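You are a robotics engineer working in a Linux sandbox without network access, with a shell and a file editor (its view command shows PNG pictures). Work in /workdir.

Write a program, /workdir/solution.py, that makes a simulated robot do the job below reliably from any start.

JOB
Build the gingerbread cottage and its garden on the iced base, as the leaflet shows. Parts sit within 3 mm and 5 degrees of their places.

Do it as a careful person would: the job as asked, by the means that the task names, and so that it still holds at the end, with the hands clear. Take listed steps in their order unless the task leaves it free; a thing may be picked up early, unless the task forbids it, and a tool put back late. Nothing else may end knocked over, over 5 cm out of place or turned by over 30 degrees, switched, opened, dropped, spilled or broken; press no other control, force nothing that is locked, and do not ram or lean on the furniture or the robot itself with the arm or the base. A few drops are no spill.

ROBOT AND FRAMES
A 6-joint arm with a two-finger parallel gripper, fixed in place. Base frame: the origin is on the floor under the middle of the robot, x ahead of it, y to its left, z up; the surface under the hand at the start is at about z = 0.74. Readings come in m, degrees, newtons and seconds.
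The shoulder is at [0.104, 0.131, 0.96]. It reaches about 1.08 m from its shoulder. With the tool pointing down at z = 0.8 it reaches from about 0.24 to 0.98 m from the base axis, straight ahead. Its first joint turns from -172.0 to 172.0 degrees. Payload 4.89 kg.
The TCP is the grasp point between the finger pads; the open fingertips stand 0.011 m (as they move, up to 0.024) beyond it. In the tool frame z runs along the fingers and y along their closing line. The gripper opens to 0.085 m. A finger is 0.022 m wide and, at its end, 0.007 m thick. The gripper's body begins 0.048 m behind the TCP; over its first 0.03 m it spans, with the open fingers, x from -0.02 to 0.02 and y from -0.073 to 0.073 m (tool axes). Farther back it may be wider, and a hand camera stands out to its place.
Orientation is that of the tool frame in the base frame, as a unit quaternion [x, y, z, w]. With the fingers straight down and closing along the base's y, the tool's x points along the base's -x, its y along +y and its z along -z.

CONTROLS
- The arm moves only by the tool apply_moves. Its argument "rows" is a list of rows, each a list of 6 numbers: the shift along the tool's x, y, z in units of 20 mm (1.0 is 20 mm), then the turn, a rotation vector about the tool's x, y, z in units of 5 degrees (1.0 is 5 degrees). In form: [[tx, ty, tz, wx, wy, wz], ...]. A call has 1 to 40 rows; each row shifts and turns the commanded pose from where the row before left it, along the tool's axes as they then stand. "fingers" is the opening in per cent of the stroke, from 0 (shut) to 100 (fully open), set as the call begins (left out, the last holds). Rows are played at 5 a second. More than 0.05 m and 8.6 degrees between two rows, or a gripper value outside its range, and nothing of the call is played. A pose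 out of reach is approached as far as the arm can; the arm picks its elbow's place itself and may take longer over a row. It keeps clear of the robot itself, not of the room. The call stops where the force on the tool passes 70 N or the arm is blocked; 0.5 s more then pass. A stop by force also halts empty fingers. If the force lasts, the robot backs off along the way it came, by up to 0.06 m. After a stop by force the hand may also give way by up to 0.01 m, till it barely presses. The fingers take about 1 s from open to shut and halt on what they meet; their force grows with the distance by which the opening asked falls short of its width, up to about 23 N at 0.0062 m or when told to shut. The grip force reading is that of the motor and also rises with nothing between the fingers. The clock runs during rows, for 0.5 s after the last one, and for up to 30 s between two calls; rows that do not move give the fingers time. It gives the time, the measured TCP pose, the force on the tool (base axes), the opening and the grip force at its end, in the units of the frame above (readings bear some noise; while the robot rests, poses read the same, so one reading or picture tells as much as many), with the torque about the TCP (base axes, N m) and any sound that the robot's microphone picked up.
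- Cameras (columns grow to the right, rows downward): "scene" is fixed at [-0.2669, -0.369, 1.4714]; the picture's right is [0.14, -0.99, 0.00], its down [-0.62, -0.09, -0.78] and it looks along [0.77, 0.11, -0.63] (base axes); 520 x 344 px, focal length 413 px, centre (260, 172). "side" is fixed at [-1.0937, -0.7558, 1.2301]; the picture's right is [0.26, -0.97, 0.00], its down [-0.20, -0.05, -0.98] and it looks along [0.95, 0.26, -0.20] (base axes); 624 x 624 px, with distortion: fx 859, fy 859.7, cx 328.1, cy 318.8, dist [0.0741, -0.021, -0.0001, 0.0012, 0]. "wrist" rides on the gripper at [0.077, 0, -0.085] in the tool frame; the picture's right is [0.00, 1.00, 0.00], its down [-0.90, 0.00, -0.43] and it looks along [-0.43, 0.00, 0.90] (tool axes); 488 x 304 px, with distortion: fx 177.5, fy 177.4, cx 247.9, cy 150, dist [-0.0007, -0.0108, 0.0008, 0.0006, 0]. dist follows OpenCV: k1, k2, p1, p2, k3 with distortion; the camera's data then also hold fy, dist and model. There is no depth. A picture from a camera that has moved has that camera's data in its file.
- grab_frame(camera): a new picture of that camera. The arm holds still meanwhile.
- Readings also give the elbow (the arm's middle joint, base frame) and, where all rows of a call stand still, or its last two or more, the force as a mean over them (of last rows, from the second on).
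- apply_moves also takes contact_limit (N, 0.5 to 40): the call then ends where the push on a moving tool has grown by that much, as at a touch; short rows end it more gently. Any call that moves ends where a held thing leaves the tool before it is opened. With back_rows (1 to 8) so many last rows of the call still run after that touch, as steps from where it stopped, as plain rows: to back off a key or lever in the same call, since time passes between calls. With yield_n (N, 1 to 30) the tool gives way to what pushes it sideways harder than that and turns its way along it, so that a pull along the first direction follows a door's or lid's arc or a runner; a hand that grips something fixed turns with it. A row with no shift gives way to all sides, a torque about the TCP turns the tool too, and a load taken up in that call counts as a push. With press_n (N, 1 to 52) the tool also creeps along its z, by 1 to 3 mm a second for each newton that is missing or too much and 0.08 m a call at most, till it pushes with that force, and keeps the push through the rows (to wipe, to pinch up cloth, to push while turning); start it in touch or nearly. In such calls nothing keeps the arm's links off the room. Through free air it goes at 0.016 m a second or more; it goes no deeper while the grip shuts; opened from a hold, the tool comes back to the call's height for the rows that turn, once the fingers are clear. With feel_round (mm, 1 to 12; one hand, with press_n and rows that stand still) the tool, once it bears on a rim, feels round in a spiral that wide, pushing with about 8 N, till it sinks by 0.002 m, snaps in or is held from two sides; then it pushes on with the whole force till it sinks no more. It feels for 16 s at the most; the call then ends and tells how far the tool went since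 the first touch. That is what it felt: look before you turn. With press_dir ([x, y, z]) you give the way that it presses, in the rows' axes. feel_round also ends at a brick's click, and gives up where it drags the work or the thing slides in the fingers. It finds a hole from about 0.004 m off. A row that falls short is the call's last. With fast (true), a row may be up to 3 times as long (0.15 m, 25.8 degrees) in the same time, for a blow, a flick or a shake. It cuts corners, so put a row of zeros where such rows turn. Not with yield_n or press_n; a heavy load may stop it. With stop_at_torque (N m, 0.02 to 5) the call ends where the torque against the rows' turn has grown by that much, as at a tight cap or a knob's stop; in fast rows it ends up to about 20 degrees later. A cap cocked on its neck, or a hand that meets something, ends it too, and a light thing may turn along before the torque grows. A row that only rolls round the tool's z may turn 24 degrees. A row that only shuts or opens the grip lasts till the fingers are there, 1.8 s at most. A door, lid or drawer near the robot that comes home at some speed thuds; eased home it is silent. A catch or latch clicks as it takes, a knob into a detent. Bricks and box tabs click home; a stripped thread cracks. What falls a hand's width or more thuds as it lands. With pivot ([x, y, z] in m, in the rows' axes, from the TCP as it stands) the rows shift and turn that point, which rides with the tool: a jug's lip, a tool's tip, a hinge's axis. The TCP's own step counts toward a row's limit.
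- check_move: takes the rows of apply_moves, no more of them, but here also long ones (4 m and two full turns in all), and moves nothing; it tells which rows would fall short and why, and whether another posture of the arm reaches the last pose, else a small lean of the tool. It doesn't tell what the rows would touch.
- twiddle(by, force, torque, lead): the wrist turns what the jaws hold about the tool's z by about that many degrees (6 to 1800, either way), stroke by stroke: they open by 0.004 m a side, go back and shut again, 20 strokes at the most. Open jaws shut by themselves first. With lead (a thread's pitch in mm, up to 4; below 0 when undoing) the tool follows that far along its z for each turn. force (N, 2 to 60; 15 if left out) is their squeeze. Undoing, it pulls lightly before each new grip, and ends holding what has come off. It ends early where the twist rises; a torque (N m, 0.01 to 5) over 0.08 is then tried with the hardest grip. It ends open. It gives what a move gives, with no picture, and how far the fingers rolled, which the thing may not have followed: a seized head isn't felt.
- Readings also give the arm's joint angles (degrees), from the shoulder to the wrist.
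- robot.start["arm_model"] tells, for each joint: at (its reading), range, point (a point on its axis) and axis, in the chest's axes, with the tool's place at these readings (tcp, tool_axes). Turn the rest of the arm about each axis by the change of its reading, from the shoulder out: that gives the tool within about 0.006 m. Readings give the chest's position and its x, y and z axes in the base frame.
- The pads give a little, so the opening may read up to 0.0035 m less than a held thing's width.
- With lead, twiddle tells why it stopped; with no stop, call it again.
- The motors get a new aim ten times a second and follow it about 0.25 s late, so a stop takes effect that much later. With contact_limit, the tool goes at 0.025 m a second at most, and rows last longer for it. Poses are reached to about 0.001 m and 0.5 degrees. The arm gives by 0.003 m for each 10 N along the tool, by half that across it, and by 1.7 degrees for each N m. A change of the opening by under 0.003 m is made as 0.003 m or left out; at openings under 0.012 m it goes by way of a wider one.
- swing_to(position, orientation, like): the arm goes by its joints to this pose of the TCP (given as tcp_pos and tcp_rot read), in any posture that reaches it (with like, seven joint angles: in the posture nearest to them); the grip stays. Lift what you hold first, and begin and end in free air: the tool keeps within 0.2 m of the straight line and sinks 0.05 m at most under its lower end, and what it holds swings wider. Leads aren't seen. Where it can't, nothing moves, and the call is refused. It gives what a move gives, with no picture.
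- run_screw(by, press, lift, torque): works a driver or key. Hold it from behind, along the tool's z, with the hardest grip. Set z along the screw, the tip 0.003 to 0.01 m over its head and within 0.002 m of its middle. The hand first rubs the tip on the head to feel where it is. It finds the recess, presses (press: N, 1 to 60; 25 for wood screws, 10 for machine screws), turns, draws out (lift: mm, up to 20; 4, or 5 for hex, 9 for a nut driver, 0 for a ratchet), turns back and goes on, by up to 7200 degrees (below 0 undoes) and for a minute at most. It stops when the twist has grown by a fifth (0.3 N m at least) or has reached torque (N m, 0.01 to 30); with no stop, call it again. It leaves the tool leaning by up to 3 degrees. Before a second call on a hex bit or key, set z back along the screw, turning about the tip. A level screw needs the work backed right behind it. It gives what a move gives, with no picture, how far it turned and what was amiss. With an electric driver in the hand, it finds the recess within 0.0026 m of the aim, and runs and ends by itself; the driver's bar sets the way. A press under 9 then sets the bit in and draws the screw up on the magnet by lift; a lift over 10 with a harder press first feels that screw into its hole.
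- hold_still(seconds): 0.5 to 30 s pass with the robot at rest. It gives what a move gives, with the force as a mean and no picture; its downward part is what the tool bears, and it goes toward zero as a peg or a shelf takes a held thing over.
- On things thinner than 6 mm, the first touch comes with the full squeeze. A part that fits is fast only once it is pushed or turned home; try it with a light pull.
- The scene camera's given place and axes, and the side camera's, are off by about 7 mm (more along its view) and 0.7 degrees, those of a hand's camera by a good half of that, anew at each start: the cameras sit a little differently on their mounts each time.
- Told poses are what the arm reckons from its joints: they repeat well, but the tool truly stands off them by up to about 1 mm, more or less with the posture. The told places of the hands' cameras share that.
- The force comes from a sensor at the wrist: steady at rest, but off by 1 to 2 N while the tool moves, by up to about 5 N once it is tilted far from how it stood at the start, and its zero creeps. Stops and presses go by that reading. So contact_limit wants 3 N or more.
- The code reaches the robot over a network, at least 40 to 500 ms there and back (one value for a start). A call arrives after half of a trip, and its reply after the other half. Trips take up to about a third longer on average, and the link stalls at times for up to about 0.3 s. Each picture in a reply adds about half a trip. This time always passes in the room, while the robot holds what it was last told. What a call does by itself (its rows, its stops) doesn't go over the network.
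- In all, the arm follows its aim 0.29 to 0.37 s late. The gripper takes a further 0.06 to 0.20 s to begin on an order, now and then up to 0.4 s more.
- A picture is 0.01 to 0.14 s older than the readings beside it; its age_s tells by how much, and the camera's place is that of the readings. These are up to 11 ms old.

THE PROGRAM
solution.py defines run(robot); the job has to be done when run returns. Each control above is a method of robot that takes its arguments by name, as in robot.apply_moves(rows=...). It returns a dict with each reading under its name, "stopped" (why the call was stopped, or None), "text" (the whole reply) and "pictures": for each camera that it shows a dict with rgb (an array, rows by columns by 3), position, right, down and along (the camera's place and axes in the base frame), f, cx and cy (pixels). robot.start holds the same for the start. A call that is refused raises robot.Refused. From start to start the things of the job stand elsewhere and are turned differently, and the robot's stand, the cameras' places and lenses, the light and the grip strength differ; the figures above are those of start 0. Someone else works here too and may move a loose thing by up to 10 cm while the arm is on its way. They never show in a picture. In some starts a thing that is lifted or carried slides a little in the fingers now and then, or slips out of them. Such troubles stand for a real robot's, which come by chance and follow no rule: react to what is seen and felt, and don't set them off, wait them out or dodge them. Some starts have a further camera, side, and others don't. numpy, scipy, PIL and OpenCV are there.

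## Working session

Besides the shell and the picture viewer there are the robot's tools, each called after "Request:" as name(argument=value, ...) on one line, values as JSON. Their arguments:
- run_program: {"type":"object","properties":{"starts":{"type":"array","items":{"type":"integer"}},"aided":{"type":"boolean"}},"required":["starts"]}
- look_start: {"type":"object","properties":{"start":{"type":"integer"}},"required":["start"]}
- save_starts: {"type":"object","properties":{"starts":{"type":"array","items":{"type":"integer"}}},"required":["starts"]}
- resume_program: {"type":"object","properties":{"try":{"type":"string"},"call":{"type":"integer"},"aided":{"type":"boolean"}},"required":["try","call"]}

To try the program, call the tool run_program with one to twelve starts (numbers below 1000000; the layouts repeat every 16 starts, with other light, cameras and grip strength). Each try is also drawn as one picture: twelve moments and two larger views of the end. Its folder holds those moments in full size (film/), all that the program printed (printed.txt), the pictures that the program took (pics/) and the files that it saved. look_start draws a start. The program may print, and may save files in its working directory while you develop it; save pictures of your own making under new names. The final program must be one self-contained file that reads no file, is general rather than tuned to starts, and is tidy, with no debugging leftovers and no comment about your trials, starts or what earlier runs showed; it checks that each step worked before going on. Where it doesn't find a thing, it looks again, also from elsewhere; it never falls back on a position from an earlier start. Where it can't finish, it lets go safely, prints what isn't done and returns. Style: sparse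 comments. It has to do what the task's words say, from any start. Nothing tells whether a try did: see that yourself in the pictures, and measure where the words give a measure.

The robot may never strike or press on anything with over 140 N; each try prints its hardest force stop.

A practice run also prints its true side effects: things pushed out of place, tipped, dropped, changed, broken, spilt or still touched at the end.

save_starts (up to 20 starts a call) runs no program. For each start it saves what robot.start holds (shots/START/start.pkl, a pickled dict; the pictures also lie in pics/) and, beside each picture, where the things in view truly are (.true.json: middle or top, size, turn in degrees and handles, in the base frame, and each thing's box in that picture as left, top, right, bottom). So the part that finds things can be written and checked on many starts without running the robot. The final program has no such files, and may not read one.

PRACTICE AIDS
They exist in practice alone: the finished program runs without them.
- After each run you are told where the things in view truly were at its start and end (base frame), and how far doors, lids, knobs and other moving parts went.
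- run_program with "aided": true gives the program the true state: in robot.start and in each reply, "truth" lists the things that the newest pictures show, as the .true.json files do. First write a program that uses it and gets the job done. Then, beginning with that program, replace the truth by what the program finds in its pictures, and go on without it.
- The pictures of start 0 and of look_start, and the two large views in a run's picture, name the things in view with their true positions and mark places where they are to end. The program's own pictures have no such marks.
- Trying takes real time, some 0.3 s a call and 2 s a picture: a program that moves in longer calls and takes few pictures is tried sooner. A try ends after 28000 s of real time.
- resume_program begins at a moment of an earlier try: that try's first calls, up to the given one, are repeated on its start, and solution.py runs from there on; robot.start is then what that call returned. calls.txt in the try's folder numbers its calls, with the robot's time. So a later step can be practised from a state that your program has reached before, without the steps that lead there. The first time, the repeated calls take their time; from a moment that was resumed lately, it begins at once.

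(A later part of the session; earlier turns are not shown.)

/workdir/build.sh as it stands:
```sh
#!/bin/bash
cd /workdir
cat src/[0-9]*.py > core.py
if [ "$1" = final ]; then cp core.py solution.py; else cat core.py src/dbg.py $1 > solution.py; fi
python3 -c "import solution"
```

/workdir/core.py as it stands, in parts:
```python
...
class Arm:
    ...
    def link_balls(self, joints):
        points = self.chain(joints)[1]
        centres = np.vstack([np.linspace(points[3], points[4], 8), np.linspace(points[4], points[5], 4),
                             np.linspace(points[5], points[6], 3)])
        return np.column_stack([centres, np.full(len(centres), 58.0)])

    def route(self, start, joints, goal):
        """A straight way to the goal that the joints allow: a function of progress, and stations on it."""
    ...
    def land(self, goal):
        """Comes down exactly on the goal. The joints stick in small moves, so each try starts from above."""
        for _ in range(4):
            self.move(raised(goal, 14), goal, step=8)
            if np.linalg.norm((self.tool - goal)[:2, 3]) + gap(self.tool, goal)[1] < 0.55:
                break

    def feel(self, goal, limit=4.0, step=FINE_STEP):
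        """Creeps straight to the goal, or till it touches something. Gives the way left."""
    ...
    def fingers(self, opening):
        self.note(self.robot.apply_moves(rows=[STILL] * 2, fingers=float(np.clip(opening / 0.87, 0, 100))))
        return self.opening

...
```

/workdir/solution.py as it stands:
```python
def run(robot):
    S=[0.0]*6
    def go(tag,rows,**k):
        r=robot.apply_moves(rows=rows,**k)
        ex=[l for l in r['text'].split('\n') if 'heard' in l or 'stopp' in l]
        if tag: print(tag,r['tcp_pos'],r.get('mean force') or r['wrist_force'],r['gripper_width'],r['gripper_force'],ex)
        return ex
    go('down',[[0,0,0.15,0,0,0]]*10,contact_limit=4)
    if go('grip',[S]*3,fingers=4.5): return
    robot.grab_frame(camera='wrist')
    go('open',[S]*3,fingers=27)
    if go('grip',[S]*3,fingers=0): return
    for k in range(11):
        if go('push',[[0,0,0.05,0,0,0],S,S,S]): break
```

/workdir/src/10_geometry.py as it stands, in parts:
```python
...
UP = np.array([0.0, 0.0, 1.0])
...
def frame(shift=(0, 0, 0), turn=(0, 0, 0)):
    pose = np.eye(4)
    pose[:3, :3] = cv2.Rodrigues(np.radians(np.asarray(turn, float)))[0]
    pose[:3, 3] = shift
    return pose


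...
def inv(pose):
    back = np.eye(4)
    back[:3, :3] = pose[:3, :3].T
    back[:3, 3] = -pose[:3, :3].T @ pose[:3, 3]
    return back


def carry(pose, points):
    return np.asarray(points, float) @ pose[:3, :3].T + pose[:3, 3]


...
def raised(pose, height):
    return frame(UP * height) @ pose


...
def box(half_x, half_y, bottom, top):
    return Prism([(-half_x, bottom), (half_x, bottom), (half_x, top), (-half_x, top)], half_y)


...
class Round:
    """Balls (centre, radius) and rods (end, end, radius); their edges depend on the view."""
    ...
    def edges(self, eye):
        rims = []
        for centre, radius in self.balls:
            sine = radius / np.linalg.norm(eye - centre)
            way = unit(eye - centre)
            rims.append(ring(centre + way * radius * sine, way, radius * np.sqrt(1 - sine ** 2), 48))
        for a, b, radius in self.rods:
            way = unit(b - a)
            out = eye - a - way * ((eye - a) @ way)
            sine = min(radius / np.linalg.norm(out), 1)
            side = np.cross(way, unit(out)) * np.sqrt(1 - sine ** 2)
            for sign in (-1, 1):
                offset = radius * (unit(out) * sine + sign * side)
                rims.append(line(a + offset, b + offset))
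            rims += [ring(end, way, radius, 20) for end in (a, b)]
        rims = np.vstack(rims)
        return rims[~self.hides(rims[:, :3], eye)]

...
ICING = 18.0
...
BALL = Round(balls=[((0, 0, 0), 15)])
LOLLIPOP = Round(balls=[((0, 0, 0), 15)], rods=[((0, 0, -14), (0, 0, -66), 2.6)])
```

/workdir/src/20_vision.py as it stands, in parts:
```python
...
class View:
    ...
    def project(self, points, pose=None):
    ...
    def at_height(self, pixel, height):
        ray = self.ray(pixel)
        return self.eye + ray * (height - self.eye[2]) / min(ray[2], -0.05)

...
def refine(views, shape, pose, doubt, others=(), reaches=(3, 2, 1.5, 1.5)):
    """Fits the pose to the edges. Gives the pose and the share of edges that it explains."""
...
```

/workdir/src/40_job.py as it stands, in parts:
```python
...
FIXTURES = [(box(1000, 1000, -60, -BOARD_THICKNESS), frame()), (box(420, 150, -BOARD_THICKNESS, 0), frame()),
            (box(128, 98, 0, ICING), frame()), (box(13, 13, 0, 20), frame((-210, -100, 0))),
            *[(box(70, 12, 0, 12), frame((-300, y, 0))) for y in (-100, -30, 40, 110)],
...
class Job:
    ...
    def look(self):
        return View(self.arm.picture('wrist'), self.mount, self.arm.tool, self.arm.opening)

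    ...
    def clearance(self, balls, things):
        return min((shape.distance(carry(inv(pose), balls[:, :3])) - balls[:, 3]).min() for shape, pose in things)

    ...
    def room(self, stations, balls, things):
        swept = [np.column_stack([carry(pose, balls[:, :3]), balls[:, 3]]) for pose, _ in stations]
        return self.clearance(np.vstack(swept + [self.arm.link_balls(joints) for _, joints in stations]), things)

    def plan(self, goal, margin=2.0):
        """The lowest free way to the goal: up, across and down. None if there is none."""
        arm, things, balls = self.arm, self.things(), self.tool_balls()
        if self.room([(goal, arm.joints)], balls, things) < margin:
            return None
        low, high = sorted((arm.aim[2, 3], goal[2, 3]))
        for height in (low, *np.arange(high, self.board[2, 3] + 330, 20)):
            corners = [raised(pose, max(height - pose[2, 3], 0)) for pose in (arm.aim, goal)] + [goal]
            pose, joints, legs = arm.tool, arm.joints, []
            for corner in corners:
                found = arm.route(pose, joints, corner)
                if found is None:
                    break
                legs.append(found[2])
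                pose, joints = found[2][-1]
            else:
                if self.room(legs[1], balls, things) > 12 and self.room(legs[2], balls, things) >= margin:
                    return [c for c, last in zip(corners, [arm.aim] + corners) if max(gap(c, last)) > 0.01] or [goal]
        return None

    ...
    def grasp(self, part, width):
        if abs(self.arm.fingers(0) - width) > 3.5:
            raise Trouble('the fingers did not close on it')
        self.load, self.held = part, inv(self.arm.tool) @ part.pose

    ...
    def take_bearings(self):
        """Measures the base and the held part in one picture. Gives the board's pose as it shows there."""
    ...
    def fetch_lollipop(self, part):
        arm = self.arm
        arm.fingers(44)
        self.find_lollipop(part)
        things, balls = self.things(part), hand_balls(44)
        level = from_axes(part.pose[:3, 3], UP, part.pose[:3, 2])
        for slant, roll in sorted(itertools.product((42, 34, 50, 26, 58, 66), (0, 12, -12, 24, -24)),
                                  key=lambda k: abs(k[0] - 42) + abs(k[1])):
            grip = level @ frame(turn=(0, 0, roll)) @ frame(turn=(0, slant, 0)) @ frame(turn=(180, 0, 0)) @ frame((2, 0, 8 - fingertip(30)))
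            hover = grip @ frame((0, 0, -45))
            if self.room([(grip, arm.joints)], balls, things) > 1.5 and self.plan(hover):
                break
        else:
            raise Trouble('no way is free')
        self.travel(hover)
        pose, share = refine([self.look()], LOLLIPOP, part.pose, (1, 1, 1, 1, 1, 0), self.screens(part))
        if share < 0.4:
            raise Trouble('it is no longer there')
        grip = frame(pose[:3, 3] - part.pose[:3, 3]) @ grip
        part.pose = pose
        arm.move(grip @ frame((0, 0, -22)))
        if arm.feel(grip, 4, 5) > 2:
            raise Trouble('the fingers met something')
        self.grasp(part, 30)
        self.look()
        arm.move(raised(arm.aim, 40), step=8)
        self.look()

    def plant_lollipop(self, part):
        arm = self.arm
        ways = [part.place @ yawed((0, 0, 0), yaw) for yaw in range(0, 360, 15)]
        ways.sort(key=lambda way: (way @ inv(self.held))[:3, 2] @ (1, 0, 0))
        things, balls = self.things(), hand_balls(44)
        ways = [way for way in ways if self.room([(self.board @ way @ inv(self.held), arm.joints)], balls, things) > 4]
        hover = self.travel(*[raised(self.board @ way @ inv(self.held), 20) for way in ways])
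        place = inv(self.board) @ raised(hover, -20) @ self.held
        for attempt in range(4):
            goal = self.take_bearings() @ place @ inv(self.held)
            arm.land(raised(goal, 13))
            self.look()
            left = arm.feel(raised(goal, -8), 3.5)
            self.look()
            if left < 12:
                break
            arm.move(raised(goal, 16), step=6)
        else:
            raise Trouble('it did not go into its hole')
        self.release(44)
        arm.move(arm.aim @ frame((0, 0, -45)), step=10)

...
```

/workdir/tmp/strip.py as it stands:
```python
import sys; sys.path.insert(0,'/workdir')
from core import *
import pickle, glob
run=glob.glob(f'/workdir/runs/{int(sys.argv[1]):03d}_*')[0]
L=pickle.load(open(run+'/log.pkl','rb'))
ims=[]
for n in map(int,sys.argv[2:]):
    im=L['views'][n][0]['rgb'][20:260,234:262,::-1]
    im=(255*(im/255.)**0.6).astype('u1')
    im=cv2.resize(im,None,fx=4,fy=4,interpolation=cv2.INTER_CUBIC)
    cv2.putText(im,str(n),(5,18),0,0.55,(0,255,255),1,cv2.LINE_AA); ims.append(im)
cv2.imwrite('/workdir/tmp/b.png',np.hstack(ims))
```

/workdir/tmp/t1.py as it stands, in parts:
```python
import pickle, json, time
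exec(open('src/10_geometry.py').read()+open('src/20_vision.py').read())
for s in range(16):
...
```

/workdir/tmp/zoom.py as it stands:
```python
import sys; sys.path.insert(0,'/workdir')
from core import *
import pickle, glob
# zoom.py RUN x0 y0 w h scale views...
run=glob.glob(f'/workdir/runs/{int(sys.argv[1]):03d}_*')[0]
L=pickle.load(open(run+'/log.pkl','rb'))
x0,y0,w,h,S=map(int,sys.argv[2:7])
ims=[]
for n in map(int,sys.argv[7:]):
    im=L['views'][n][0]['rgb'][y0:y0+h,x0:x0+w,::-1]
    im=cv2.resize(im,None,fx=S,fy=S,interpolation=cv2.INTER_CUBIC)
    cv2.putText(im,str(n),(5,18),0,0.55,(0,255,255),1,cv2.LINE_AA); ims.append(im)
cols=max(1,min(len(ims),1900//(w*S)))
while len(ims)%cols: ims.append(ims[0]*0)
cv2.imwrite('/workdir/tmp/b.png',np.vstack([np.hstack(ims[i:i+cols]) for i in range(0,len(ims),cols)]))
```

View /workdir/runs/009_start7/film/11_424s.png

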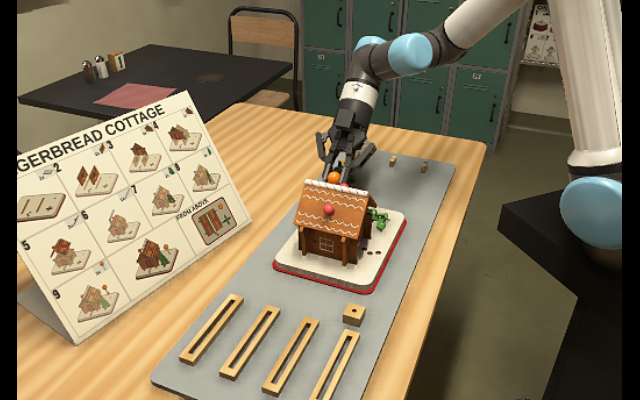

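```bash
cd /workdir && python3 - <<'EOF'
import re
p='src/10_geometry.py'; s=open(p).read()
s=s.replace("""LOLLIPOP = Round(balls=[((0, 0, 0), 15)], rods=[((0, 0, -14), (0, 0, -66), 2.6)])""",
"""TIP = np.array([0.0, 0.0, -66.0])
LOLLIPOP = Round(balls=[((0, 0, 0), 15), (TIP + 1.2 * UP, 1.2)], rods=[((0, 0, -14), (0, 0, -61), 2.5)])""")
s=s.replace("sine = min(radius / np.linalg.norm(out), 1)","sine = radius / max(np.linalg.norm(out), radius)")
open(p,'w').write(s)
p='src/40_job.py'; s=open(p).read()
s=s.replace("(box(128, 98, 0, ICING), frame())","(box(128, 98, 0, ICING - 2), frame())")
s=s.replace("""    def plan(self, goal, margin=2.0):""","""    def plan(self, goal, margin=2.0, then=None):""")
s=s.replace("""        if self.room([(goal, arm.joints)], balls, things) < margin:
            return None
""","""        if self.clearance(np.column_stack([carry(goal, balls[:, :3]), balls[:, 3]]), things) < margin:
            return None
""")
s=s.replace("""                if self.room(legs[1], balls, things) > 12 and""","""                onward = arm.route(pose, joints, goal if then is None else then)
                if onward is None or self.clearance(arm.link_balls(onward[2][-1][1]), things) < 2:
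                    continue
                if self.room(legs[1], balls, things) > 12 and""")
s=s.replace("if abs(self.arm.fingers(0) - width) > 3.5:","if abs(self.arm.fingers(width - 3) - width) > 2.9:")
s=s.replace("self.room([(grip, arm.joints)], balls, things) > 1.5 and self.plan(hover):","self.clearance(np.column_stack([carry(grip, balls[:, :3]), balls[:, 3]]), things) > 1.5 and self.plan(hover, then=grip):")
s=s.replace("self.grasp(part, 30)","self.grasp(part, 28.5)")
s=s.replace("""            goal = self.take_bearings() @ place @ inv(self.held)
            arm.land(raised(goal, 13))
            self.look()
            left = arm.feel(raised(goal, -8), 3.5)
            self.look()
            if left < 12:
                break
""","""            if attempt == 0:
                board = self.take_bearings()
            goal = board @ place @ inv(self.held)
            arm.land(raised(goal, 13))
            self.look()
            left = arm.feel(raised(goal, -8), 3.5)
            view = self.look()
            if left < 12:
                break
            pose, share = refine([view], LOLLIPOP, arm.tool @ self.held, (1, 1, 1, 2, 2, 0))
            tip = view.at_height(view.project(carry(pose, TIP)), board[2, 3] + ICING)
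            print('tip', carry(inv(board), tip), carry(inv(board) @ pose, TIP))
            self.held = inv(arm.tool) @ frame(tip - carry(pose, TIP)) @ pose
""")
open(p,'w').write(s)
EOF
./build.sh
```

```text
(no output)
```

Request:
run_program(starts=[7,0,1,2])

```text
start 7: the program ran to its end; ended at 360 s after 220 calls; force stops 0; side effects: cottage tree broken; cottage tree is still touched; picture: runs/016_start7/film.png
truly, at the start (base frame, m): gingerbread wall middle [0.633, 0.003, 0.783], turned -135.0 degrees; gingerbread wall middle [0.682, -0.046, 0.783], turned -135.0 degrees; door gable middle [0.732, -0.096, 0.809], turned -135.0 degrees; window gable middle [0.781, -0.145, 0.809], turned -135.0 degrees; gingerbread roof middle [0.258, -0.385, 0.763], turned -45.0 degrees; gingerbread roof middle [0.329, -0.456, 0.763], turned -45.0 degrees; striped candy stick middle [0.212, -0.502, 0.77], turned -135.0 degrees; notched tree biscuit middle [0.406, -0.513, 0.791], turned -135.0 degrees; pointed tree biscuit middle [0.336, -0.583, 0.802], turned -135.0 degrees; orange lollipop middle [0.739, -0.249, 0.756], turned -112.0 degrees; iced cottage base middle [0.491, -0.279, 0.759], turned -135.0 degrees; grey biscuit board middle [0.491, -0.279, 0.755], turned -135.0 degrees; cottage leaflet middle [0.865, -0.396, 0.873], turned -147.0 degrees
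truly, at the end (base frame, m): gingerbread wall middle [0.546, -0.233, 0.791], turned 135.0 degrees; gingerbread wall middle [0.487, -0.292, 0.791], turned 135.0 degrees; door gable middle [0.488, -0.234, 0.827], turned -135.0 degrees; window gable middle [0.545, -0.291, 0.827], turned -135.0 degrees; gingerbread roof middle [0.544, -0.237, 0.867], turned 45.0 degrees; gingerbread roof middle [0.49, -0.289, 0.867], turned -135.0 degrees; striped candy stick middle [0.515, -0.262, 0.892], turned -135.0 degrees; notched tree biscuit middle [-3.355, 17.219, -59.959], turned -135.0 degrees; pointed tree biscuit middle [0.413, -0.308, 0.9], turned 135.0 degrees; orange lollipop middle [0.738, -0.252, 0.756], turned -114.0 degrees; iced cottage base middle [0.491, -0.279, 0.759], turned -135.0 degrees; grey biscuit board middle [0.491, -0.279, 0.755], turned -135.0 degrees
 moved [0.44, -0.38, -0.12] [0.46, 0.02, 0.47] at [79.06, -35.21, 4.78] [0.58, 0.03, 0.46]
== fetch_biscuit ['pointed tree'] t=301 cpu 11
  landed off 1.22 mm 0.17 deg
  fit#48 POINTED_TREE views [63] share 0.69 moved [-0.96, -0.51, -0.1] [-1.01, 0.04, -0.04] at [325.04, 104.49, -0.11] [0.39, 0.04, -0.04]
  landed off 0.99 mm 0.32 deg
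  fit#49 POINTED_TREE views [63, 64] share 0.74 moved [-0.06, -0.35, -0.17] [-0.38, 0.01, -0.06] at [324.98, 104.14, -0.28] [0.02, 0.04, -0.1]
  landed off 0.65 mm 0.43 deg
  feel left 0.00 [ 0.13 -0.1  -0.39]  [0.1 0.6 0.4] w 24.0
  landed off 0.49 mm 0.36 deg
  landed off 0.27 mm 0.36 deg
== seat_biscuit ['pointed tree'] t=317 cpu 12
  fit#50 POINTED_TREE views [67] share 0.32 moved [-0.0, -0.03, 0.0] [0.07, -0.0, -0.0] at [78.5, -35.25, 97.9] [0.1, -0.21, -89.85]
  fit#51 BASE_TOP views [67] share 0.80 moved [-0.55, 0.22, -0.05] [0.0, 0.0, 0.07] at [-0.55, 0.22, -0.05] [0.0, 0.0, 0.07]
  landed off 0.53 mm 0.23 deg
  landed off 0.65 mm 0.23 deg
  feel left 38.75 [ -0.41   1.37 -38.74] stop [-0.9  0.4  0.4] w 7.2
  landed off 0.98 mm 0.23 deg
  fit#52 POINTED_TREE views [68] share 0.25 moved [0.0, 0.0, 0.0] [0.03, 0.0, 0.01] at [77.66, -34.97, 98.9] [0.12, -0.23, -89.84]
  fit#53 BASE_TOP views [68] share 0.80 moved [-0.46, 0.11, -0.08] [0.0, 0.0, 0.06] at [-0.46, 0.11, -0.08] [0.0, 0.0, 0.06]
  landed off 0.70 mm 0.32 deg
  landed off 0.13 mm 0.32 deg
  feel left 19.88 [ -0.08   0.89 -19.88] stop [ 0.2 -0.5  1. ] w 7.2
  fit#54 POINTED_TREE views [69] share 0.38 moved [0.0, -0.47, 0.0] [0.56, -0.0, -0.13] at [76.92, -34.84, 97.9] [0.44, -0.62, -90.07]
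  fit#55 BASE_TOP views [69] share 0.78 moved [-0.41, 0.43, -0.11] [0.0, 0.0, 0.09] at [-0.41, 0.43, -0.11] [0.0, 0.0, 0.09]
  landed off 0.34 mm 0.31 deg
  landed off 0.65 mm 0.31 deg
  landed off 0.26 mm 0.31 deg
  feel left 18.71 [ -0.15   2.37 -18.68] stop [ 0.  -0.3  0.1] w 7.2
  landed off 1.47 mm 0.28 deg
  TROUBLE in seat_biscuit it did not go into its slot
Traceback (most recent call last):
  File "solution.py", line 1183, in run
    _run(robot)
    ~~~~^^^^^^^
  File "solution.py", line 1120, in run
    Job(robot).run()
    ~~~~~~~~~~~~~~^^
  File "solution.py", line 1113, in run
    self.seat_biscuit(part)
    ~~~~~~~~~~~~~~~~~^^^^^^
  File "solution.py", line 1159, in g
    r = f(self, *a, **k)
  File "solution.py", line 928, in seat_biscuit
    raise Trouble('it did not go into its slot')
<run_path>.Trouble: it did not go into its slot

END t=360 cpu 12 views 70

start 0: the program ran to its end; ended at 82 s after 50 calls; force stops 0; side effects: none; picture: runs/016_start0/film.png
truly, at the start (base frame, m): gingerbread wall middle [0.668, -0.032, 0.783], turned -135.0 degrees; gingerbread wall middle [0.718, -0.081, 0.783], turned -135.0 degrees; door gable middle [0.767, -0.131, 0.809], turned -135.0 degrees; window gable middle [0.817, -0.18, 0.809], turned -135.0 degrees; gingerbread roof middle [0.293, -0.421, 0.763], turned -45.0 degrees; gingerbread roof middle [0.364, -0.491, 0.763], turned -45.0 degrees; striped candy stick middle [0.247, -0.537, 0.77], turned -135.0 degrees; notched tree biscuit middle [0.442, -0.548, 0.791], turned -135.0 degrees; pointed tree biscuit middle [0.371, -0.619, 0.802], turned -135.0 degrees; orange lollipop middle [0.761, -0.284, 0.754], turned 11.0 degrees; iced cottage base middle [0.527, -0.315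, 0.759], turned -135.0 degrees; grey biscuit board middle [0.527, -0.315, 0.755], turned -135.0 degrees
truly, at the end (base frame, m): gingerbread wall middle [0.582, -0.267, 0.791], turned 135.0 degrees; gingerbread wall middle [0.718, -0.081, 0.783], turned -135.0 degrees; door gable middle [0.767, -0.131, 0.809], turned -135.0 degrees; window gable middle [0.817, -0.18, 0.809], turned -135.0 degrees; gingerbread roof middle [0.293, -0.421, 0.763], turned -45.0 degrees; gingerbread roof middle [0.364, -0.491, 0.763], turned -45.0 degrees; striped candy stick middle [0.247, -0.537, 0.77], turned -135.0 degrees; notched tree biscuit middle [0.442, -0.548, 0.791], turned -135.0 degrees; pointed tree biscuit middle [0.371, -0.619, 0.802], turned -135.0 degrees; orange lollipop middle [0.761, -0.284, 0.754], turned 11.0 degrees; grey biscuit board middle [0.527, -0.315, 0.755], turned -135.0 degrees; iced cottage base middle [0.527, -0.315, 0.759], turned -135.0 degrees; pump spring middle [0.721, -0.163, 0.486], turned -135.0 degrees; cottage leaflet middle [0.945, -0.389, 0.873], turned -135.0 degrees; steel valve ball middle [0.661, -0.223, 0.476], turned -135.0 degrees; pump lid middle [0.852, -0.216, 0.47], turned -135.0 degrees
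WALL views [10, 11] share 0.74 moved [-0.06, -0.14, -0.42] [-0.5, 0.01, -0.14] at [-301.55, -100.08, -0.48] [-1.34, -0.01, 0.06]
  landed off 0.44 mm 0.28 deg
  feel left 0.00 [-0.11  0.37 -0.17]  [-0.2  0.3  1.3] w 23.6
  landed off 1.05 mm 0.28 deg
  landed off 1.14 mm 0.28 deg
== seat_biscuit ['left wall'] t=44 cpu 5
  landed off 0.97 mm 0.35 deg
  fit#9 WALL views [14] share 0.77 moved [0.0, 0.17, 0.0] [0.31, -0.0, 0.52] at [-71.89, 5.0, 25.1] [0.23, 0.14, -89.43]
  fit#10 BASE_TOP views [14] share 0.98 moved [0.04, 0.44, 0.12] [0.0, 0.0, 0.06] at [0.04, 0.44, 0.12] [0.0, 0.0, 0.06]
  landed off 0.80 mm 0.19 deg
  feel left 0.00 [-0.12 -0.36  0.43]  [-0.2  0.1  0.7] w 6.8
  landed off 0.89 mm 0.14 deg
  feel left 2.29 [-0.5   0.   -2.29] stop [ 0.4 -0.4  1.6] w 6.8
  landed off 0.65 mm 0.13 deg
  landed off 0.62 mm 0.34 deg
  fit#11 WALL views [16] share 0.63 moved [-0.3, -0.52, -0.28] [-0.02, -0.02, 0.05] at [-72.48, 6.26, 7.62] [0.02, 0.07, -89.99]
== fetch_biscuit ['right wall'] t=66 cpu 6
  landed off 0.46 mm 0.26 deg
  fit#12 WALL views [17] share 0.76 moved [-0.13, 0.18, -0.02] [0.24, -0.02, 0.21] at [-301.13, -29.82, -0.02] [-1.16, -0.02, 0.21]
  landed off 0.68 mm 0.15 deg
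  fit#13 WALL views [17, 18] share 0.82 moved [-0.09, 0.79, -0.1] [0.68, -0.04, -0.02] at [-301.23, -29.03, -0.14] [-0.48, -0.06, 0.19]
  landed off 0.61 mm 0.15 deg
  feel left 0.00 [ 0.04 -0.52 -0.22]  [0.1 0.1 0.7] w 22.0
  landed off 0.62 mm 0.15 deg
  !! t=82.3 ['stopped in row 6: the held thing left the tool; the commanded pose is now the measured one']
  TROUBLE in fetch_biscuit the arm was stopped: stopped in row 6: the held thing left the tool; the commanded pose is now the measured one
Traceback (most recent call last):
  File "solution.py", line 1183, in run
    _run(robot)
    ~~~~^^^^^^^
  File "solution.py", line 1120, in run
    Job(robot).run()
    ~~~~~~~~~~~~~~^^
  File "solution.py", line 1112, in run
    self.fetch_biscuit(part)
    ~~~~~~~~~~~~~~~~~~^^^^^^
  File "solution.py", line 1159, in g
    r = f(self, *a, **k)
  File "solution.py", line 899, in fetch_biscuit
    arm.move(raised(grip, 26), step=6)
    ~~~~~~~~^^^^^^^^^^^^^^^^^^^^^^^^^^
  File "solution.py", line 1159, in g
    r = f(self, *a, **k)
  File "solution.py", line 634, in move
    raise Trouble('the arm was stopped: ' + self.stopped)
<run_path>.Trouble: the arm was stopped: stopped in row 6: the held thing left the tool; the commanded pose is now the measured one

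END t=82 cpu 6 views 20

start 1: the program ran to its end; ended at 214 s after 129 calls; force stops 0; side effects: none; picture: runs/016_start1/film.png
truly, at the start (base frame, m): gingerbread wall middle [0.597, -0.173, 0.783], turned -135.0 degrees; gingerbread wall middle [0.647, -0.223, 0.783], turned -135.0 degrees; door gable middle [0.696, -0.272, 0.809], turned -135.0 degrees; window gable middle [0.746, -0.322, 0.809], turned -135.0 degrees; gingerbread roof middle [0.188, -0.533, 0.763], turned -26.0 degrees; gingerbread roof middle [0.312, -0.649, 0.763], turned 127.0 degrees; striped candy stick middle [0.177, -0.679, 0.77], turned -135.0 degrees; notched tree biscuit middle [0.371, -0.69, 0.791], turned -135.0 degrees; pointed tree biscuit middle [0.3, -0.76, 0.802], turned -135.0 degrees; orange lollipop middle [0.6, -0.504, 0.76], turned -40.0 degrees; iced cottage base middle [0.456, -0.456, 0.759], turned -135.0 degrees; grey biscuit board middle [0.456, -0.456, 0.755], turned -135.0 degrees
truly, at the end (base frame, m): gingerbread wall middle [0.509, -0.409, 0.791], turned 135.0 degrees; gingerbread wall middle [0.45, -0.469, 0.791], turned 135.0 degrees; door gable middle [0.451, -0.411, 0.827], turned -135.0 degrees; window gable middle [0.507, -0.467, 0.827], turned -135.0 degrees; gingerbread roof middle [0.506, -0.413, 0.867], turned 45.0 degrees; gingerbread roof middle [0.312, -0.649, 0.763], turned 127.0 degrees; striped candy stick middle [0.177, -0.679, 0.77], turned -135.0 degrees; notched tree biscuit middle [0.371, -0.69, 0.791], turned -135.0 degrees; pointed tree biscuit middle [0.3, -0.76, 0.802], turned -135.0 degrees; orange lollipop middle [0.6, -0.504, 0.76], turned -40.0 degrees; iced cottage base middle [0.456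, -0.456, 0.759], turned -135.0 degrees; grey biscuit board middle [0.456, -0.456, 0.755], turned -135.0 degrees
] share 0.47 moved [0.0, -0.33, 0.0] [0.44, -0.0, -0.47] at [-29.45, -34.23, 82.3] [0.4, -0.11, -0.47]
  fit#25 BASE_TOP views [35] share 0.95 moved [0.21, 0.08, 0.03] [0.0, 0.0, -0.04] at [0.21, 0.08, 0.03] [0.0, 0.0, -0.04]
  landed off 0.81 mm 0.18 deg
  landed off 0.71 mm 0.18 deg
  landed off 0.66 mm 0.18 deg
  landed off 0.54 mm 0.33 deg
  feel left 2.47 [ 0.11 -0.58 -2.47] stop [-0.3 -1.2  0.7] w 6.4
  landed off 0.54 mm 0.24 deg
  landed off 0.30 mm 0.41 deg
  fit#26 GABLE views [37] share 0.81 moved [-0.85, 0.23, -1.16] [0.3, 0.01, 0.08] at [-30.37, -34.46, 16.84] [0.08, -0.09, 0.08]
== fetch_roof ['left roof'] t=179 cpu 9
  landed off 0.82 mm 0.44 deg
  fit#27 ROOF views [38] share 0.29 moved [-0.37, -0.07, -0.79] [0.41, -0.06, 0.55] at [241.44, 39.14, -0.79] [0.27, 0.47, 137.79]
  fit#28 ROOF views [38] share 1.00 moved [-0.53, -0.24, 1.6] [-0.4, 0.08, -0.44] at [244.6, -134.14, 1.6] [-0.34, -0.33, 108.8]
  landed off 0.47 mm 0.30 deg
  fit#29 ROOF views [39] share 0.94 moved [0.29, -0.02, -0.86] [0.15, 0.3, -0.06] at [244.53, -133.86, 0.75] [-0.52, 0.02, 108.73]
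  landed off 0.55 mm 0.16 deg
  feel left 0.00 [-0.11 -0.31  0.14]  [ 0.2 -0.8  0. ] w 38.9
== lay_roof ['left roof'] t=194 cpu 9
  landed off 0.48 mm 0.24 deg
  fit#30 ROOF views [42] share 0.59 moved [1.0, -0.97, -0.52] [-0.19, -0.56, -0.03] at [-74.84, 6.32, 125.67] [-67.73, -0.31, 166.75]
  fit#31 BASE_TOP views [42] share 1.00 moved [0.08, 0.39, 0.06] [0.0, 0.0, -0.02] at [0.08, 0.39, 0.06] [0.0, 0.0, -0.02]
  landed off 0.52 mm 0.25 deg
  feel left 3.30 [ 0.57 -0.32 -3.3 ] stop [ 0.2 -0.5 -1.9] w 18.3
  landed off 0.55 mm 0.24 deg
  fit#32 ROOF views [43] share 0.83 moved [0.83, 0.5, -0.43] [0.16, 0.21, -0.09] at [-57.35, 5.33, 107.02] [-69.29, -0.15, 165.93]
== fetch_roof ['right roof'] t=211 cpu 9
  landed off 0.74 mm 0.21 deg
  fit#33 ROOF views [44] share 0.25 moved [-0.93, 0.31, 0.74] [-0.31, 0.04, -1.22] at [234.95, 34.53, 0.74] [-0.22, -0.32, 124.02]
  TROUBLE in fetch_roof it was not found
Traceback (most recent call last):
  File "solution.py", line 1183, in run
    _run(robot)
    ~~~~^^^^^^^
  File "solution.py", line 1120, in run
    Job(robot).run()
    ~~~~~~~~~~~~~~^^
  File "solution.py", line 1103, in run
    self.fetch_roof(part)
    ~~~~~~~~~~~~~~~^^^^^^
  File "solution.py", line 1159, in g
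    r = f(self, *a, **k)
  File "solution.py", line 948, in fetch_roof
    raise Trouble('it was not found')
<run_path>.Trouble: it was not found

END t=214 cpu 10 views 45

start 2: the program ran to its end; ended at 227 s after 128 calls; force stops 0; side effects: cottage roof is still touched; picture: runs/016_start2/film.png
truly, at the start (base frame, m): gingerbread wall middle [0.704, 0.004, 0.783], turned -135.0 degrees; gingerbread wall middle [0.753, -0.046, 0.783], turned -135.0 degrees; door gable middle [0.803, -0.095, 0.809], turned -135.0 degrees; window gable middle [0.852, -0.145, 0.809], turned -135.0 degrees; gingerbread roof middle [0.288, -0.342, 0.763], turned -34.0 degrees; gingerbread roof middle [0.4, -0.456, 0.763], turned -45.0 degrees; striped candy stick middle [0.283, -0.502, 0.77], turned -135.0 degrees; notched tree biscuit middle [0.477, -0.513, 0.791], turned -135.0 degrees; pointed tree biscuit middle [0.407, -0.583, 0.802], turned -135.0 degrees; orange lollipop middle [0.505, -0.14, 0.754], turned -142.0 degrees; iced cottage base middle [0.562, -0.279, 0.759], turned -135.0 degrees; grey biscuit board middle [0.562, -0.279, 0.755], turned -135.0 degrees
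truly, at the end (base frame, m): gingerbread wall middle [0.615, -0.233, 0.791], turned 135.0 degrees; gingerbread wall middle [0.556, -0.293, 0.791], turned 135.0 degrees; door gable middle [0.557, -0.234, 0.827], turned -135.0 degrees; window gable middle [0.614, -0.291, 0.827], turned -135.0 degrees; gingerbread roof middle [0.617, -0.234, 0.87], turned 45.0 degrees; gingerbread roof middle [0.4, -0.456, 0.763], turned -45.0 degrees; striped candy stick middle [0.283, -0.502, 0.77], turned -135.0 degrees; notched tree biscuit middle [0.477, -0.513, 0.791], turned -135.0 degrees; pointed tree biscuit middle [0.407, -0.583, 0.802], turned -135.0 degrees; orange lollipop middle [0.505, -0.14, 0.754], turned -142.0 degrees; iced cottage base middle [0.562, -0.279, 0.759], turned -135.0 degrees; grey biscuit board middle [0.562, -0.279, 0.755], turned -135.0 degrees; cottage leaflet middle [0.979, -0.349, 0.873], turned -130.0 degrees; pump spring middle [0.757, -0.127, 0.486], turned -135.0 degrees
views [31, 32] share 0.76 moved [-0.15, 0.54, -0.15] [0.26, 0.01, -0.06] at [-300.39, 40.73, -0.19] [0.19, -0.01, 0.14]
  landed off 0.62 mm 0.32 deg
  feel left 0.00 [-0.27 -0.1   0.56]  [-0.1  0.6 -0.3] w 22.1
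  landed off 0.54 mm 0.32 deg
  landed off 0.69 mm 0.32 deg
== seat_biscuit ['door gable'] t=178 cpu 8
  landed off 0.69 mm 0.11 deg
  fit#24 GABLE views [35] share 0.57 moved [0.0, 0.11, 0.0] [-0.17, -0.0, 0.15] at [-30.34, -35.16, 81.7] [-0.06, -0.04, 0.15]
  fit#25 BASE_TOP views [35] share 0.98 moved [0.05, 0.34, -0.05] [0.0, 0.0, -0.04] at [0.05, 0.34, -0.05] [0.0, 0.0, -0.04]
  landed off 0.91 mm 0.21 deg
  landed off 0.58 mm 0.33 deg
  landed off 0.36 mm 0.33 deg
  feel left 2.25 [ 0.04  0.35 -2.25] stop [-0.3  1.   0.9] w 6.4
  landed off 0.93 mm 0.27 deg
  fit#26 GABLE views [37] share 0.79 moved [-0.16, 1.06, -0.31] [0.06, 0.21, -0.06] at [-29.82, -34.11, 17.39] [-0.05, 0.06, 0.1]
== fetch_roof ['left roof'] t=201 cpu 9
  landed off 0.54 mm 0.25 deg
  fit#27 ROOF views [38] share 1.00 moved [-0.51, -0.72, 0.84] [0.27, 0.69, -0.77] at [240.33, 10.37, 0.84] [-0.34, 0.75, 90.17]
  fit#28 ROOF views [38] share 0.98 moved [0.3, -0.1, 1.42] [-0.57, 0.06, 0.24] at [238.18, -149.38, 1.42] [-0.46, -0.46, 101.19]
  fit#29 ROOF views [39] share 0.85 moved [0.44, 0.19, -0.48] [0.07, 0.34, -0.04] at [237.92, -148.99, 0.93] [-0.72, -0.15, 101.14]
  landed off 0.59 mm 0.37 deg
  feel left 0.00 [-0.38 -0.29  0.08]  [-0.1  0.2 -0.2] w 38.7
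  landed off 0.42 mm 0.28 deg
== lay_roof ['left roof'] t=217 cpu 9
  landed off 1.08 mm 0.34 deg
  fit#30 ROOF views [42] share 0.51 moved [-0.52, -0.01, -0.33] [0.05, 0.39, -0.25] at [-73.66, 5.84, 126.6] [-68.95, 0.24, 166.02]
  fit#31 BASE_TOP views [42] share 0.97 moved [-0.16, 0.32, 0.08] [0.0, 0.0, 0.0] at [-0.16, 0.32, 0.08] [0.0, 0.0, 0.0]
  landed off 0.95 mm 0.30 deg
  feel left 12.67 [ -0.27  -0.89 -12.65] stop [-2.  -1.3 -2.2] w 17.9
  TROUBLE in lay_roof it did not come to lie on the gables
Traceback (most recent call last):
  File "solution.py", line 1183, in run
    _run(robot)
    ~~~~^^^^^^^
  File "solution.py", line 1120, in run
    Job(robot).run()
    ~~~~~~~~~~~~~~^^
  File "solution.py", line 1104, in run
    self.lay_roof(part)
    ~~~~~~~~~~~~~^^^^^^
  File "solution.py", line 1159, in g
    r = f(self, *a, **k)
  File "solution.py", line 975, in lay_roof
    raise Trouble('it did not come to lie on the gables')
<run_path>.Trouble: it did not come to lie on the gables

END t=227 cpu 9 views 43
```

```bash
cd /workdir; grep -v "landed off" runs/016_start7/printed.txt | sed -n '/fetch_biscuit \[.notched/,/pointed/p'; cat > tmp/calls.py <<'EOF'
import sys,pickle,glob,numpy as np
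sys.path.insert(0,'/workdir')
from core import *
run=glob.glob(f'/workdir/runs/{sys.argv[1]}*')[0]
L=pickle.load(open(run+'/log.pkl','rb'))
b=L['fits'][-1][6]
t0,t1=float(sys.argv[2]),float(sys.argv[3])
for c in L['calls']:
    if t0<=c['clock']<=t1:
        T=inv(b)@frame(np.array(c['tcp_pos'])*1000,Rotation.from_quat(c['tcp_rot']).as_rotvec(degrees=True))
        print('%.1f'%c['clock'],np.round(T[:3,3],1),'F',c['wrist_force'],'T',c['torque'],'w %.1f'%(c['gripper_width']*1000),'g',c['gripper_force'],(c['stopped'] or '')[:110])
EOF
sed -i 's|glob.glob(f.\/workdir\/runs\/{int(sys.argv\[1\]):03d}_\*.)\[0\]|glob.glob("/workdir/runs/"+sys.argv[1].zfill(3).replace(":","_start")+("*" if ":" not in sys.argv[1] else ""))[0]|' tmp/fits.py tmp/strip.py tmp/zoom.py; grep -n glob.glob tmp/fits.py
python3 tmp/calls.py 016_start7 270 302; python3 tmp/calls.py 016_start0 74 83;  python3 tmp/calls.py 016_start2 210 230; python3 tmp/fits.py 016:1 27 28 33 
```

```text
== fetch_biscuit ['notched tree'] t=266 cpu 11
  fit#43 NOTCHED_TREE views [56] share 0.57 moved [-0.51, -0.24, -0.07] [0.05, -0.01, -0.1] at [225.49, 104.76, -0.07] [0.75, -0.0, -0.1]
  fit#44 NOTCHED_TREE views [56, 57] share 0.60 moved [0.18, -0.2, -0.13] [-0.69, -0.0, -0.21] at [225.67, 104.56, -0.21] [0.06, -0.0, -0.32]
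  feel left 0.00 [-0.25 -0.15  0.28]  [-1.  -0.2  0.7] w 24.0
== seat_biscuit ['notched tree'] t=281 cpu 11
  fit#45 NOTCHED_TREE views [60] share 0.56 moved [-0.0, 0.29, 0.0] [-0.13, -0.0, 0.13] at [78.37, -34.16, 26.3] [-0.13, -0.0, 0.13]
  fit#46 BASE_TOP views [60] share 0.98 moved [-0.26, -0.08, -0.04] [0.0, 0.0, -0.01] at [-0.26, -0.08, -0.04] [0.0, 0.0, -0.01]
  feel left 0.00 [-0.07  0.19  0.52]  [-0.9  0.6  0.2] w 6.9
  !! t=293.6 ['heard: crash']
  feel left 0.00 [ 0.91 -0.11  0.56]  [-0.1  0.5  0.2] w 8.1
  fit#47 NOTCHED_TREE views [62] share 0.25 moved [0.44, -0.38, -0.12] [0.46, 0.02, 0.47] at [79.06, -35.21, 4.78] [0.58, 0.03, 0.46]
== fetch_biscuit ['pointed tree'] t=301 cpu 11
4:run=glob.glob("/workdir/runs/"+sys.argv[1].zfill(3).replace(":","_start")+("*" if ":" not in sys.argv[1] else ""))[0]
272.4 [226.  103.5 114.3] F [-0.9, -0.2, 0.3] T [0.02, -0.12, 0.0] w 24.0 g 0.2 
273.8 [225.5 104.4 110.1] F [-0.4, 0.5, 0.2] T [-0.07, -0.07, 0.01] w 24.0 g 0.0 
276.1 [225.4 104.6  71.5] F [-1.0, -0.2, 0.7] T [0.02, -0.1, 0.02] w 24.0 g 0.0 
277.3 [225.4 104.6  71.7] F [-0.6, -0.1, 0.7] T [-0.01, -0.05, 0.02] w 24.0 g 0.1 
278.9 [225.4 104.6  71.6] F [-0.5, 0.0, 0.6] T [-0.01, -0.05, 0.02] w 6.9 g 19.8 
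280.9 [225.6 104.6  97.7] F [-0.6, -0.1, 0.2] T [0.01, -0.08, 0.0] w 6.9 g 20.9 
284.7 [ 78.1 -34.4  97.9] F [-0.1, 0.2, 0.7] T [-0.04, -0.01, 0.01] w 6.9 g 20.3 
286.7 [ 87.3 -35.3  94.6] F [-0.4, -0.4, -0.3] T [0.05, -0.03, 0.01] w 6.9 g 20.5 
288.4 [ 87.2 -35.4  94.6] F [-0.8, 0.1, -0.2] T [0.0, -0.09, 0.01] w 6.9 g 19.7 
289.9 [ 87.  -35.7  86.6] F [-0.9, 0.6, 0.2] T [0.01, -0.04, 0.01] w 6.9 g 20.3 
293.6 [ 77.8 -34.8  83. ] F [-0.7, 0.3, 0.1] T [-0.06, -0.09, 0.01] w 8.1 g 22.0 
295.0 [ 78.4 -35.4  76.5] F [-0.1, 0.5, 0.2] T [-0.07, 0.01, 0.03] w 8.1 g 22.2 
296.6 [ 78.4 -35.3  76.5] F [0.0, 0.1, 0.5] T [-0.02, 0.01, 0.03] w 21.3 g 0.0 
298.8 [ 78.  -35.6 132.2] F [-1.3, 0.6, -0.3] T [-0.1, -0.18, 0.0] w 21.3 g 0.0 
301.4 [ 96.6 -52.4 127.4] F [-0.6, 0.4, 0.0] T [-0.04, -0.05, 0.01] w 21.3 g 0.1 
74.2 [-301.   -28.1   94.2] F [0.0, 0.8, 1.0] T [-0.1, 0.02, 0.0] w 22.0 g 0.0 
76.2 [-301.2  -28.    66.1] F [0.1, 0.1, 0.7] T [-0.01, 0.03, 0.01] w 22.0 g 0.1 
77.3 [-300.8  -29.2   66.2] F [0.2, 0.2, 0.3] T [-0.02, 0.04, 0.01] w 22.0 g 0.1 
79.5 [-300.8  -29.2   66.1] F [0.2, 0.3, 0.5] T [-0.04, 0.06, 0.0] w 6.8 g 20.0 
82.3 [-300.9  -29.7   92.1] F [0.5, 0.0, 0.4] T [0.01, 0.1, -0.02] w 4.7 g 0.0 stopped in row 6: the held thing left the tool; the commanded pose is now the measured one
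210.3 [ 237.  -149.2   55.1] F [0.1, 0.5, -0.5] T [-0.07, 0.03, 0.0] w 38.7 g 0.0 
212.2 [ 237.8 -148.4   32.9] F [-0.1, 0.2, -0.2] T [-0.04, -0.03, 0.0] w 38.7 g 0.1 
214.4 [ 237.8 -148.4   33. ] F [-0.1, 0.4, 0.2] T [-0.02, -0.06, 0.01] w 17.9 g 10.3 
216.8 [ 237.7 -148.7   67.6] F [-0.5, -0.2, -1.6] T [0.03, -0.05, -0.01] w 17.9 g 10.4 
223.5 [-97.1   6.2 149. ] F [-2.4, -2.0, -2.2] T [0.08, -0.09, 0.03] w 17.9 g 9.4 
225.2 [-89.8   6.3 138.4] F [-1.5, -1.5, -2.3] T [0.03, 0.01, -0.02] w 17.9 g 9.1 
226.7 [-87.8   6.4 136.5] F [-2.0, -1.3, -2.2] T [0.01, -0.03, 0.04] w 17.9 g 10.2 stopped in row 4: the force on the tool changed by as much as was asked; the commanded pose now lies on the ro
```

View /workdir/tmp/a.png

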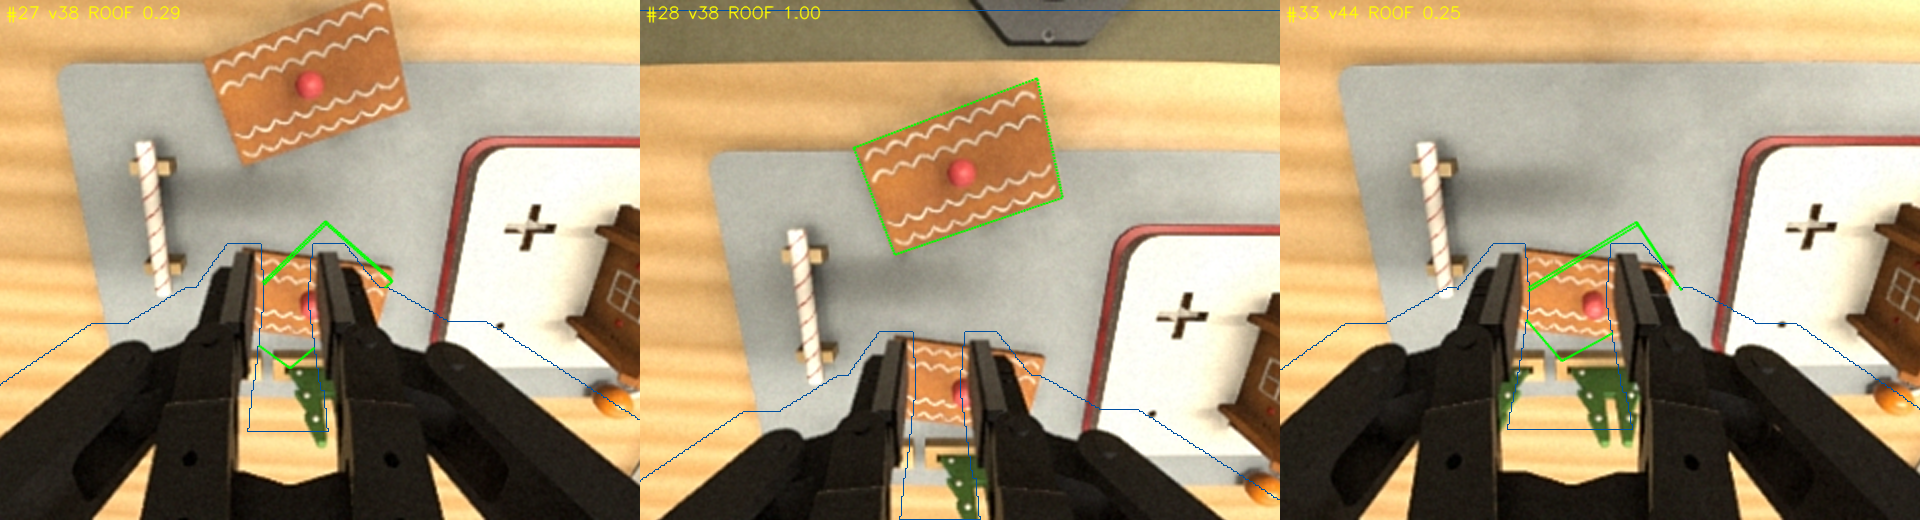

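```bash
cd /workdir && python3 tmp/calls.py 016_start7 165 266 | cut -c1-130 | awk '{ if ($0 !~ / g 0\./) print }'; python3 - <<'EOF'
import pickle
L=pickle.load(open('/workdir/runs/016_start2/log.pkl','rb'))
print(L['calls'][-1]['text'])
L=pickle.load(open('/workdir/runs/016_start0/log.pkl','rb'))
print(L['calls'][-1]['text'])
EOF
python3 tmp/fits.py 016:2 v40 v41 30 
```

```text
169.6 [-29.5 -34.3 119.4] F [-0.2, 0.2, 0.8] T [-0.07, -0.02, 0.02] w 6.3 g 19.3 stopped in row 21: the force on the tool changed 
187.2 [239.6 -90.4  33.4] F [-0.3, -0.2, 0.1] T [0.01, -0.04, 0.04] w 18.3 g 10.6 
189.3 [239.4 -90.5  67.6] F [-1.3, 0.1, -0.7] T [-0.02, -0.18, 0.01] w 18.3 g 9.9 
195.9 [-97.8   6.2 149.5] F [-0.2, 1.6, 1.6] T [-0.01, -0.23, 0.14] w 18.3 g 9.9 
197.3 [-89.1   5.5 140.2] F [0.2, 2.2, 0.8] T [-0.12, -0.11, 0.14] w 18.3 g 9.7 
199.3 [-80.2   5.5 130.9] F [0.1, 2.0, 1.8] T [-0.03, -0.19, 0.15] w 18.3 g 10.5 stopped in row 6: the force on the tool changed b
218.8 [240.3  10.1  33.2] F [-0.8, -0.2, 0.5] T [0.04, -0.12, 0.03] w 18.3 g 10.9 
220.8 [240.1   9.7  67.9] F [-0.5, 0.6, -0.7] T [-0.08, -0.07, 0.01] w 18.3 g 10.0 
225.5 [ 37.7   4.3 150.2] F [-0.8, -0.8, -2.3] T [0.18, -0.16, 0.02] w 18.3 g 10.8 
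226.8 [ 30.7   4.9 139.7] F [-0.5, -1.0, -1.8] T [0.17, -0.1, 0.07] w 18.3 g 10.6 
228.7 [ 22.4   5.2 131.8] F [-0.8, -0.9, -1.1] T [0.09, -0.08, 0.05] w 18.3 g 10.4 stopped in row 6: the force on the tool changed
250.7 [355.5 -40.3  40.1] F [-0.7, 0.2, 0.2] T [-0.01, -0.1, 0.03] w 12.0 g 9.5 
252.5 [355.  -40.5  70.2] F [-1.0, 0.0, -0.3] T [0.0, -0.14, 0.01] w 12.0 g 9.2 
256.4 [-30.6   5.7 181.7] F [-0.6, -0.2, -0.4] T [0.04, -0.08, 0.01] w 12.0 g 9.1 
257.8 [-29.4   6.4 171.1] F [-0.4, -0.1, 0.5] T [0.02, -0.04, 0.01] w 12.0 g 9.1 
259.4 [-28.9   5.8 163.1] F [-0.3, -0.4, 1.0] T [-0.01, -0.01, 0.01] w 12.0 g 9.4 stopped in row 4: the force on the tool changed 
clock: 226.7
tcp_pos: [0.6299, -0.2215, 0.8862]
tcp_rot: [-0.356, 0.854, -0.146, -0.349]
wrist_force: [-2.0, -1.3, -2.2]
torque: [0.01, -0.03, 0.04]
gripper_width: 0.0179
gripper_force: 10.2
joint angles: [-19.4, 36.9, 0.0, 84.1, 98.3, 129.3, -56.4]
elbow: [0.3029, -0.078, 1.3]
joints allow a turn about the tool's z of: [230.0, -110.0]
chest position: [0.0, 0.0001, 0.9598]
chest axes: [[1.0, 0.0, 0.0], [0.0, 1.0, 0.0], [0.0, 0.0, 1.0]]
stopped in row 4: the force on the tool changed by as much as was asked; the commanded pose now lies on the row's line, as far along as the tool got
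clock: 82.3
tcp_pos: [0.719, -0.0814, 0.842]
tcp_rot: [-0.384, 0.923, -0.001, 0.0]
wrist_force: [0.5, 0.0, 0.4]
torque: [0.01, 0.1, -0.02]
gripper_width: 0.0047
gripper_force: 0.0
joint angles: [-18.7, 33.3, 0.0, 92.8, 126.3, 90.0, -63.9]
elbow: [0.2831, -0.0678, 1.3149]
joints allow a turn about the tool's z of: [240.0, -110.0]
chest position: [0.0, 0.0001, 0.9601]
chest axes: [[1.0, 0.0, 0.0], [0.0, 1.0, 0.0], [0.0, 0.0, 1.0]]
stopped in row 6: the held thing left the tool; the commanded pose is now the measured one
```

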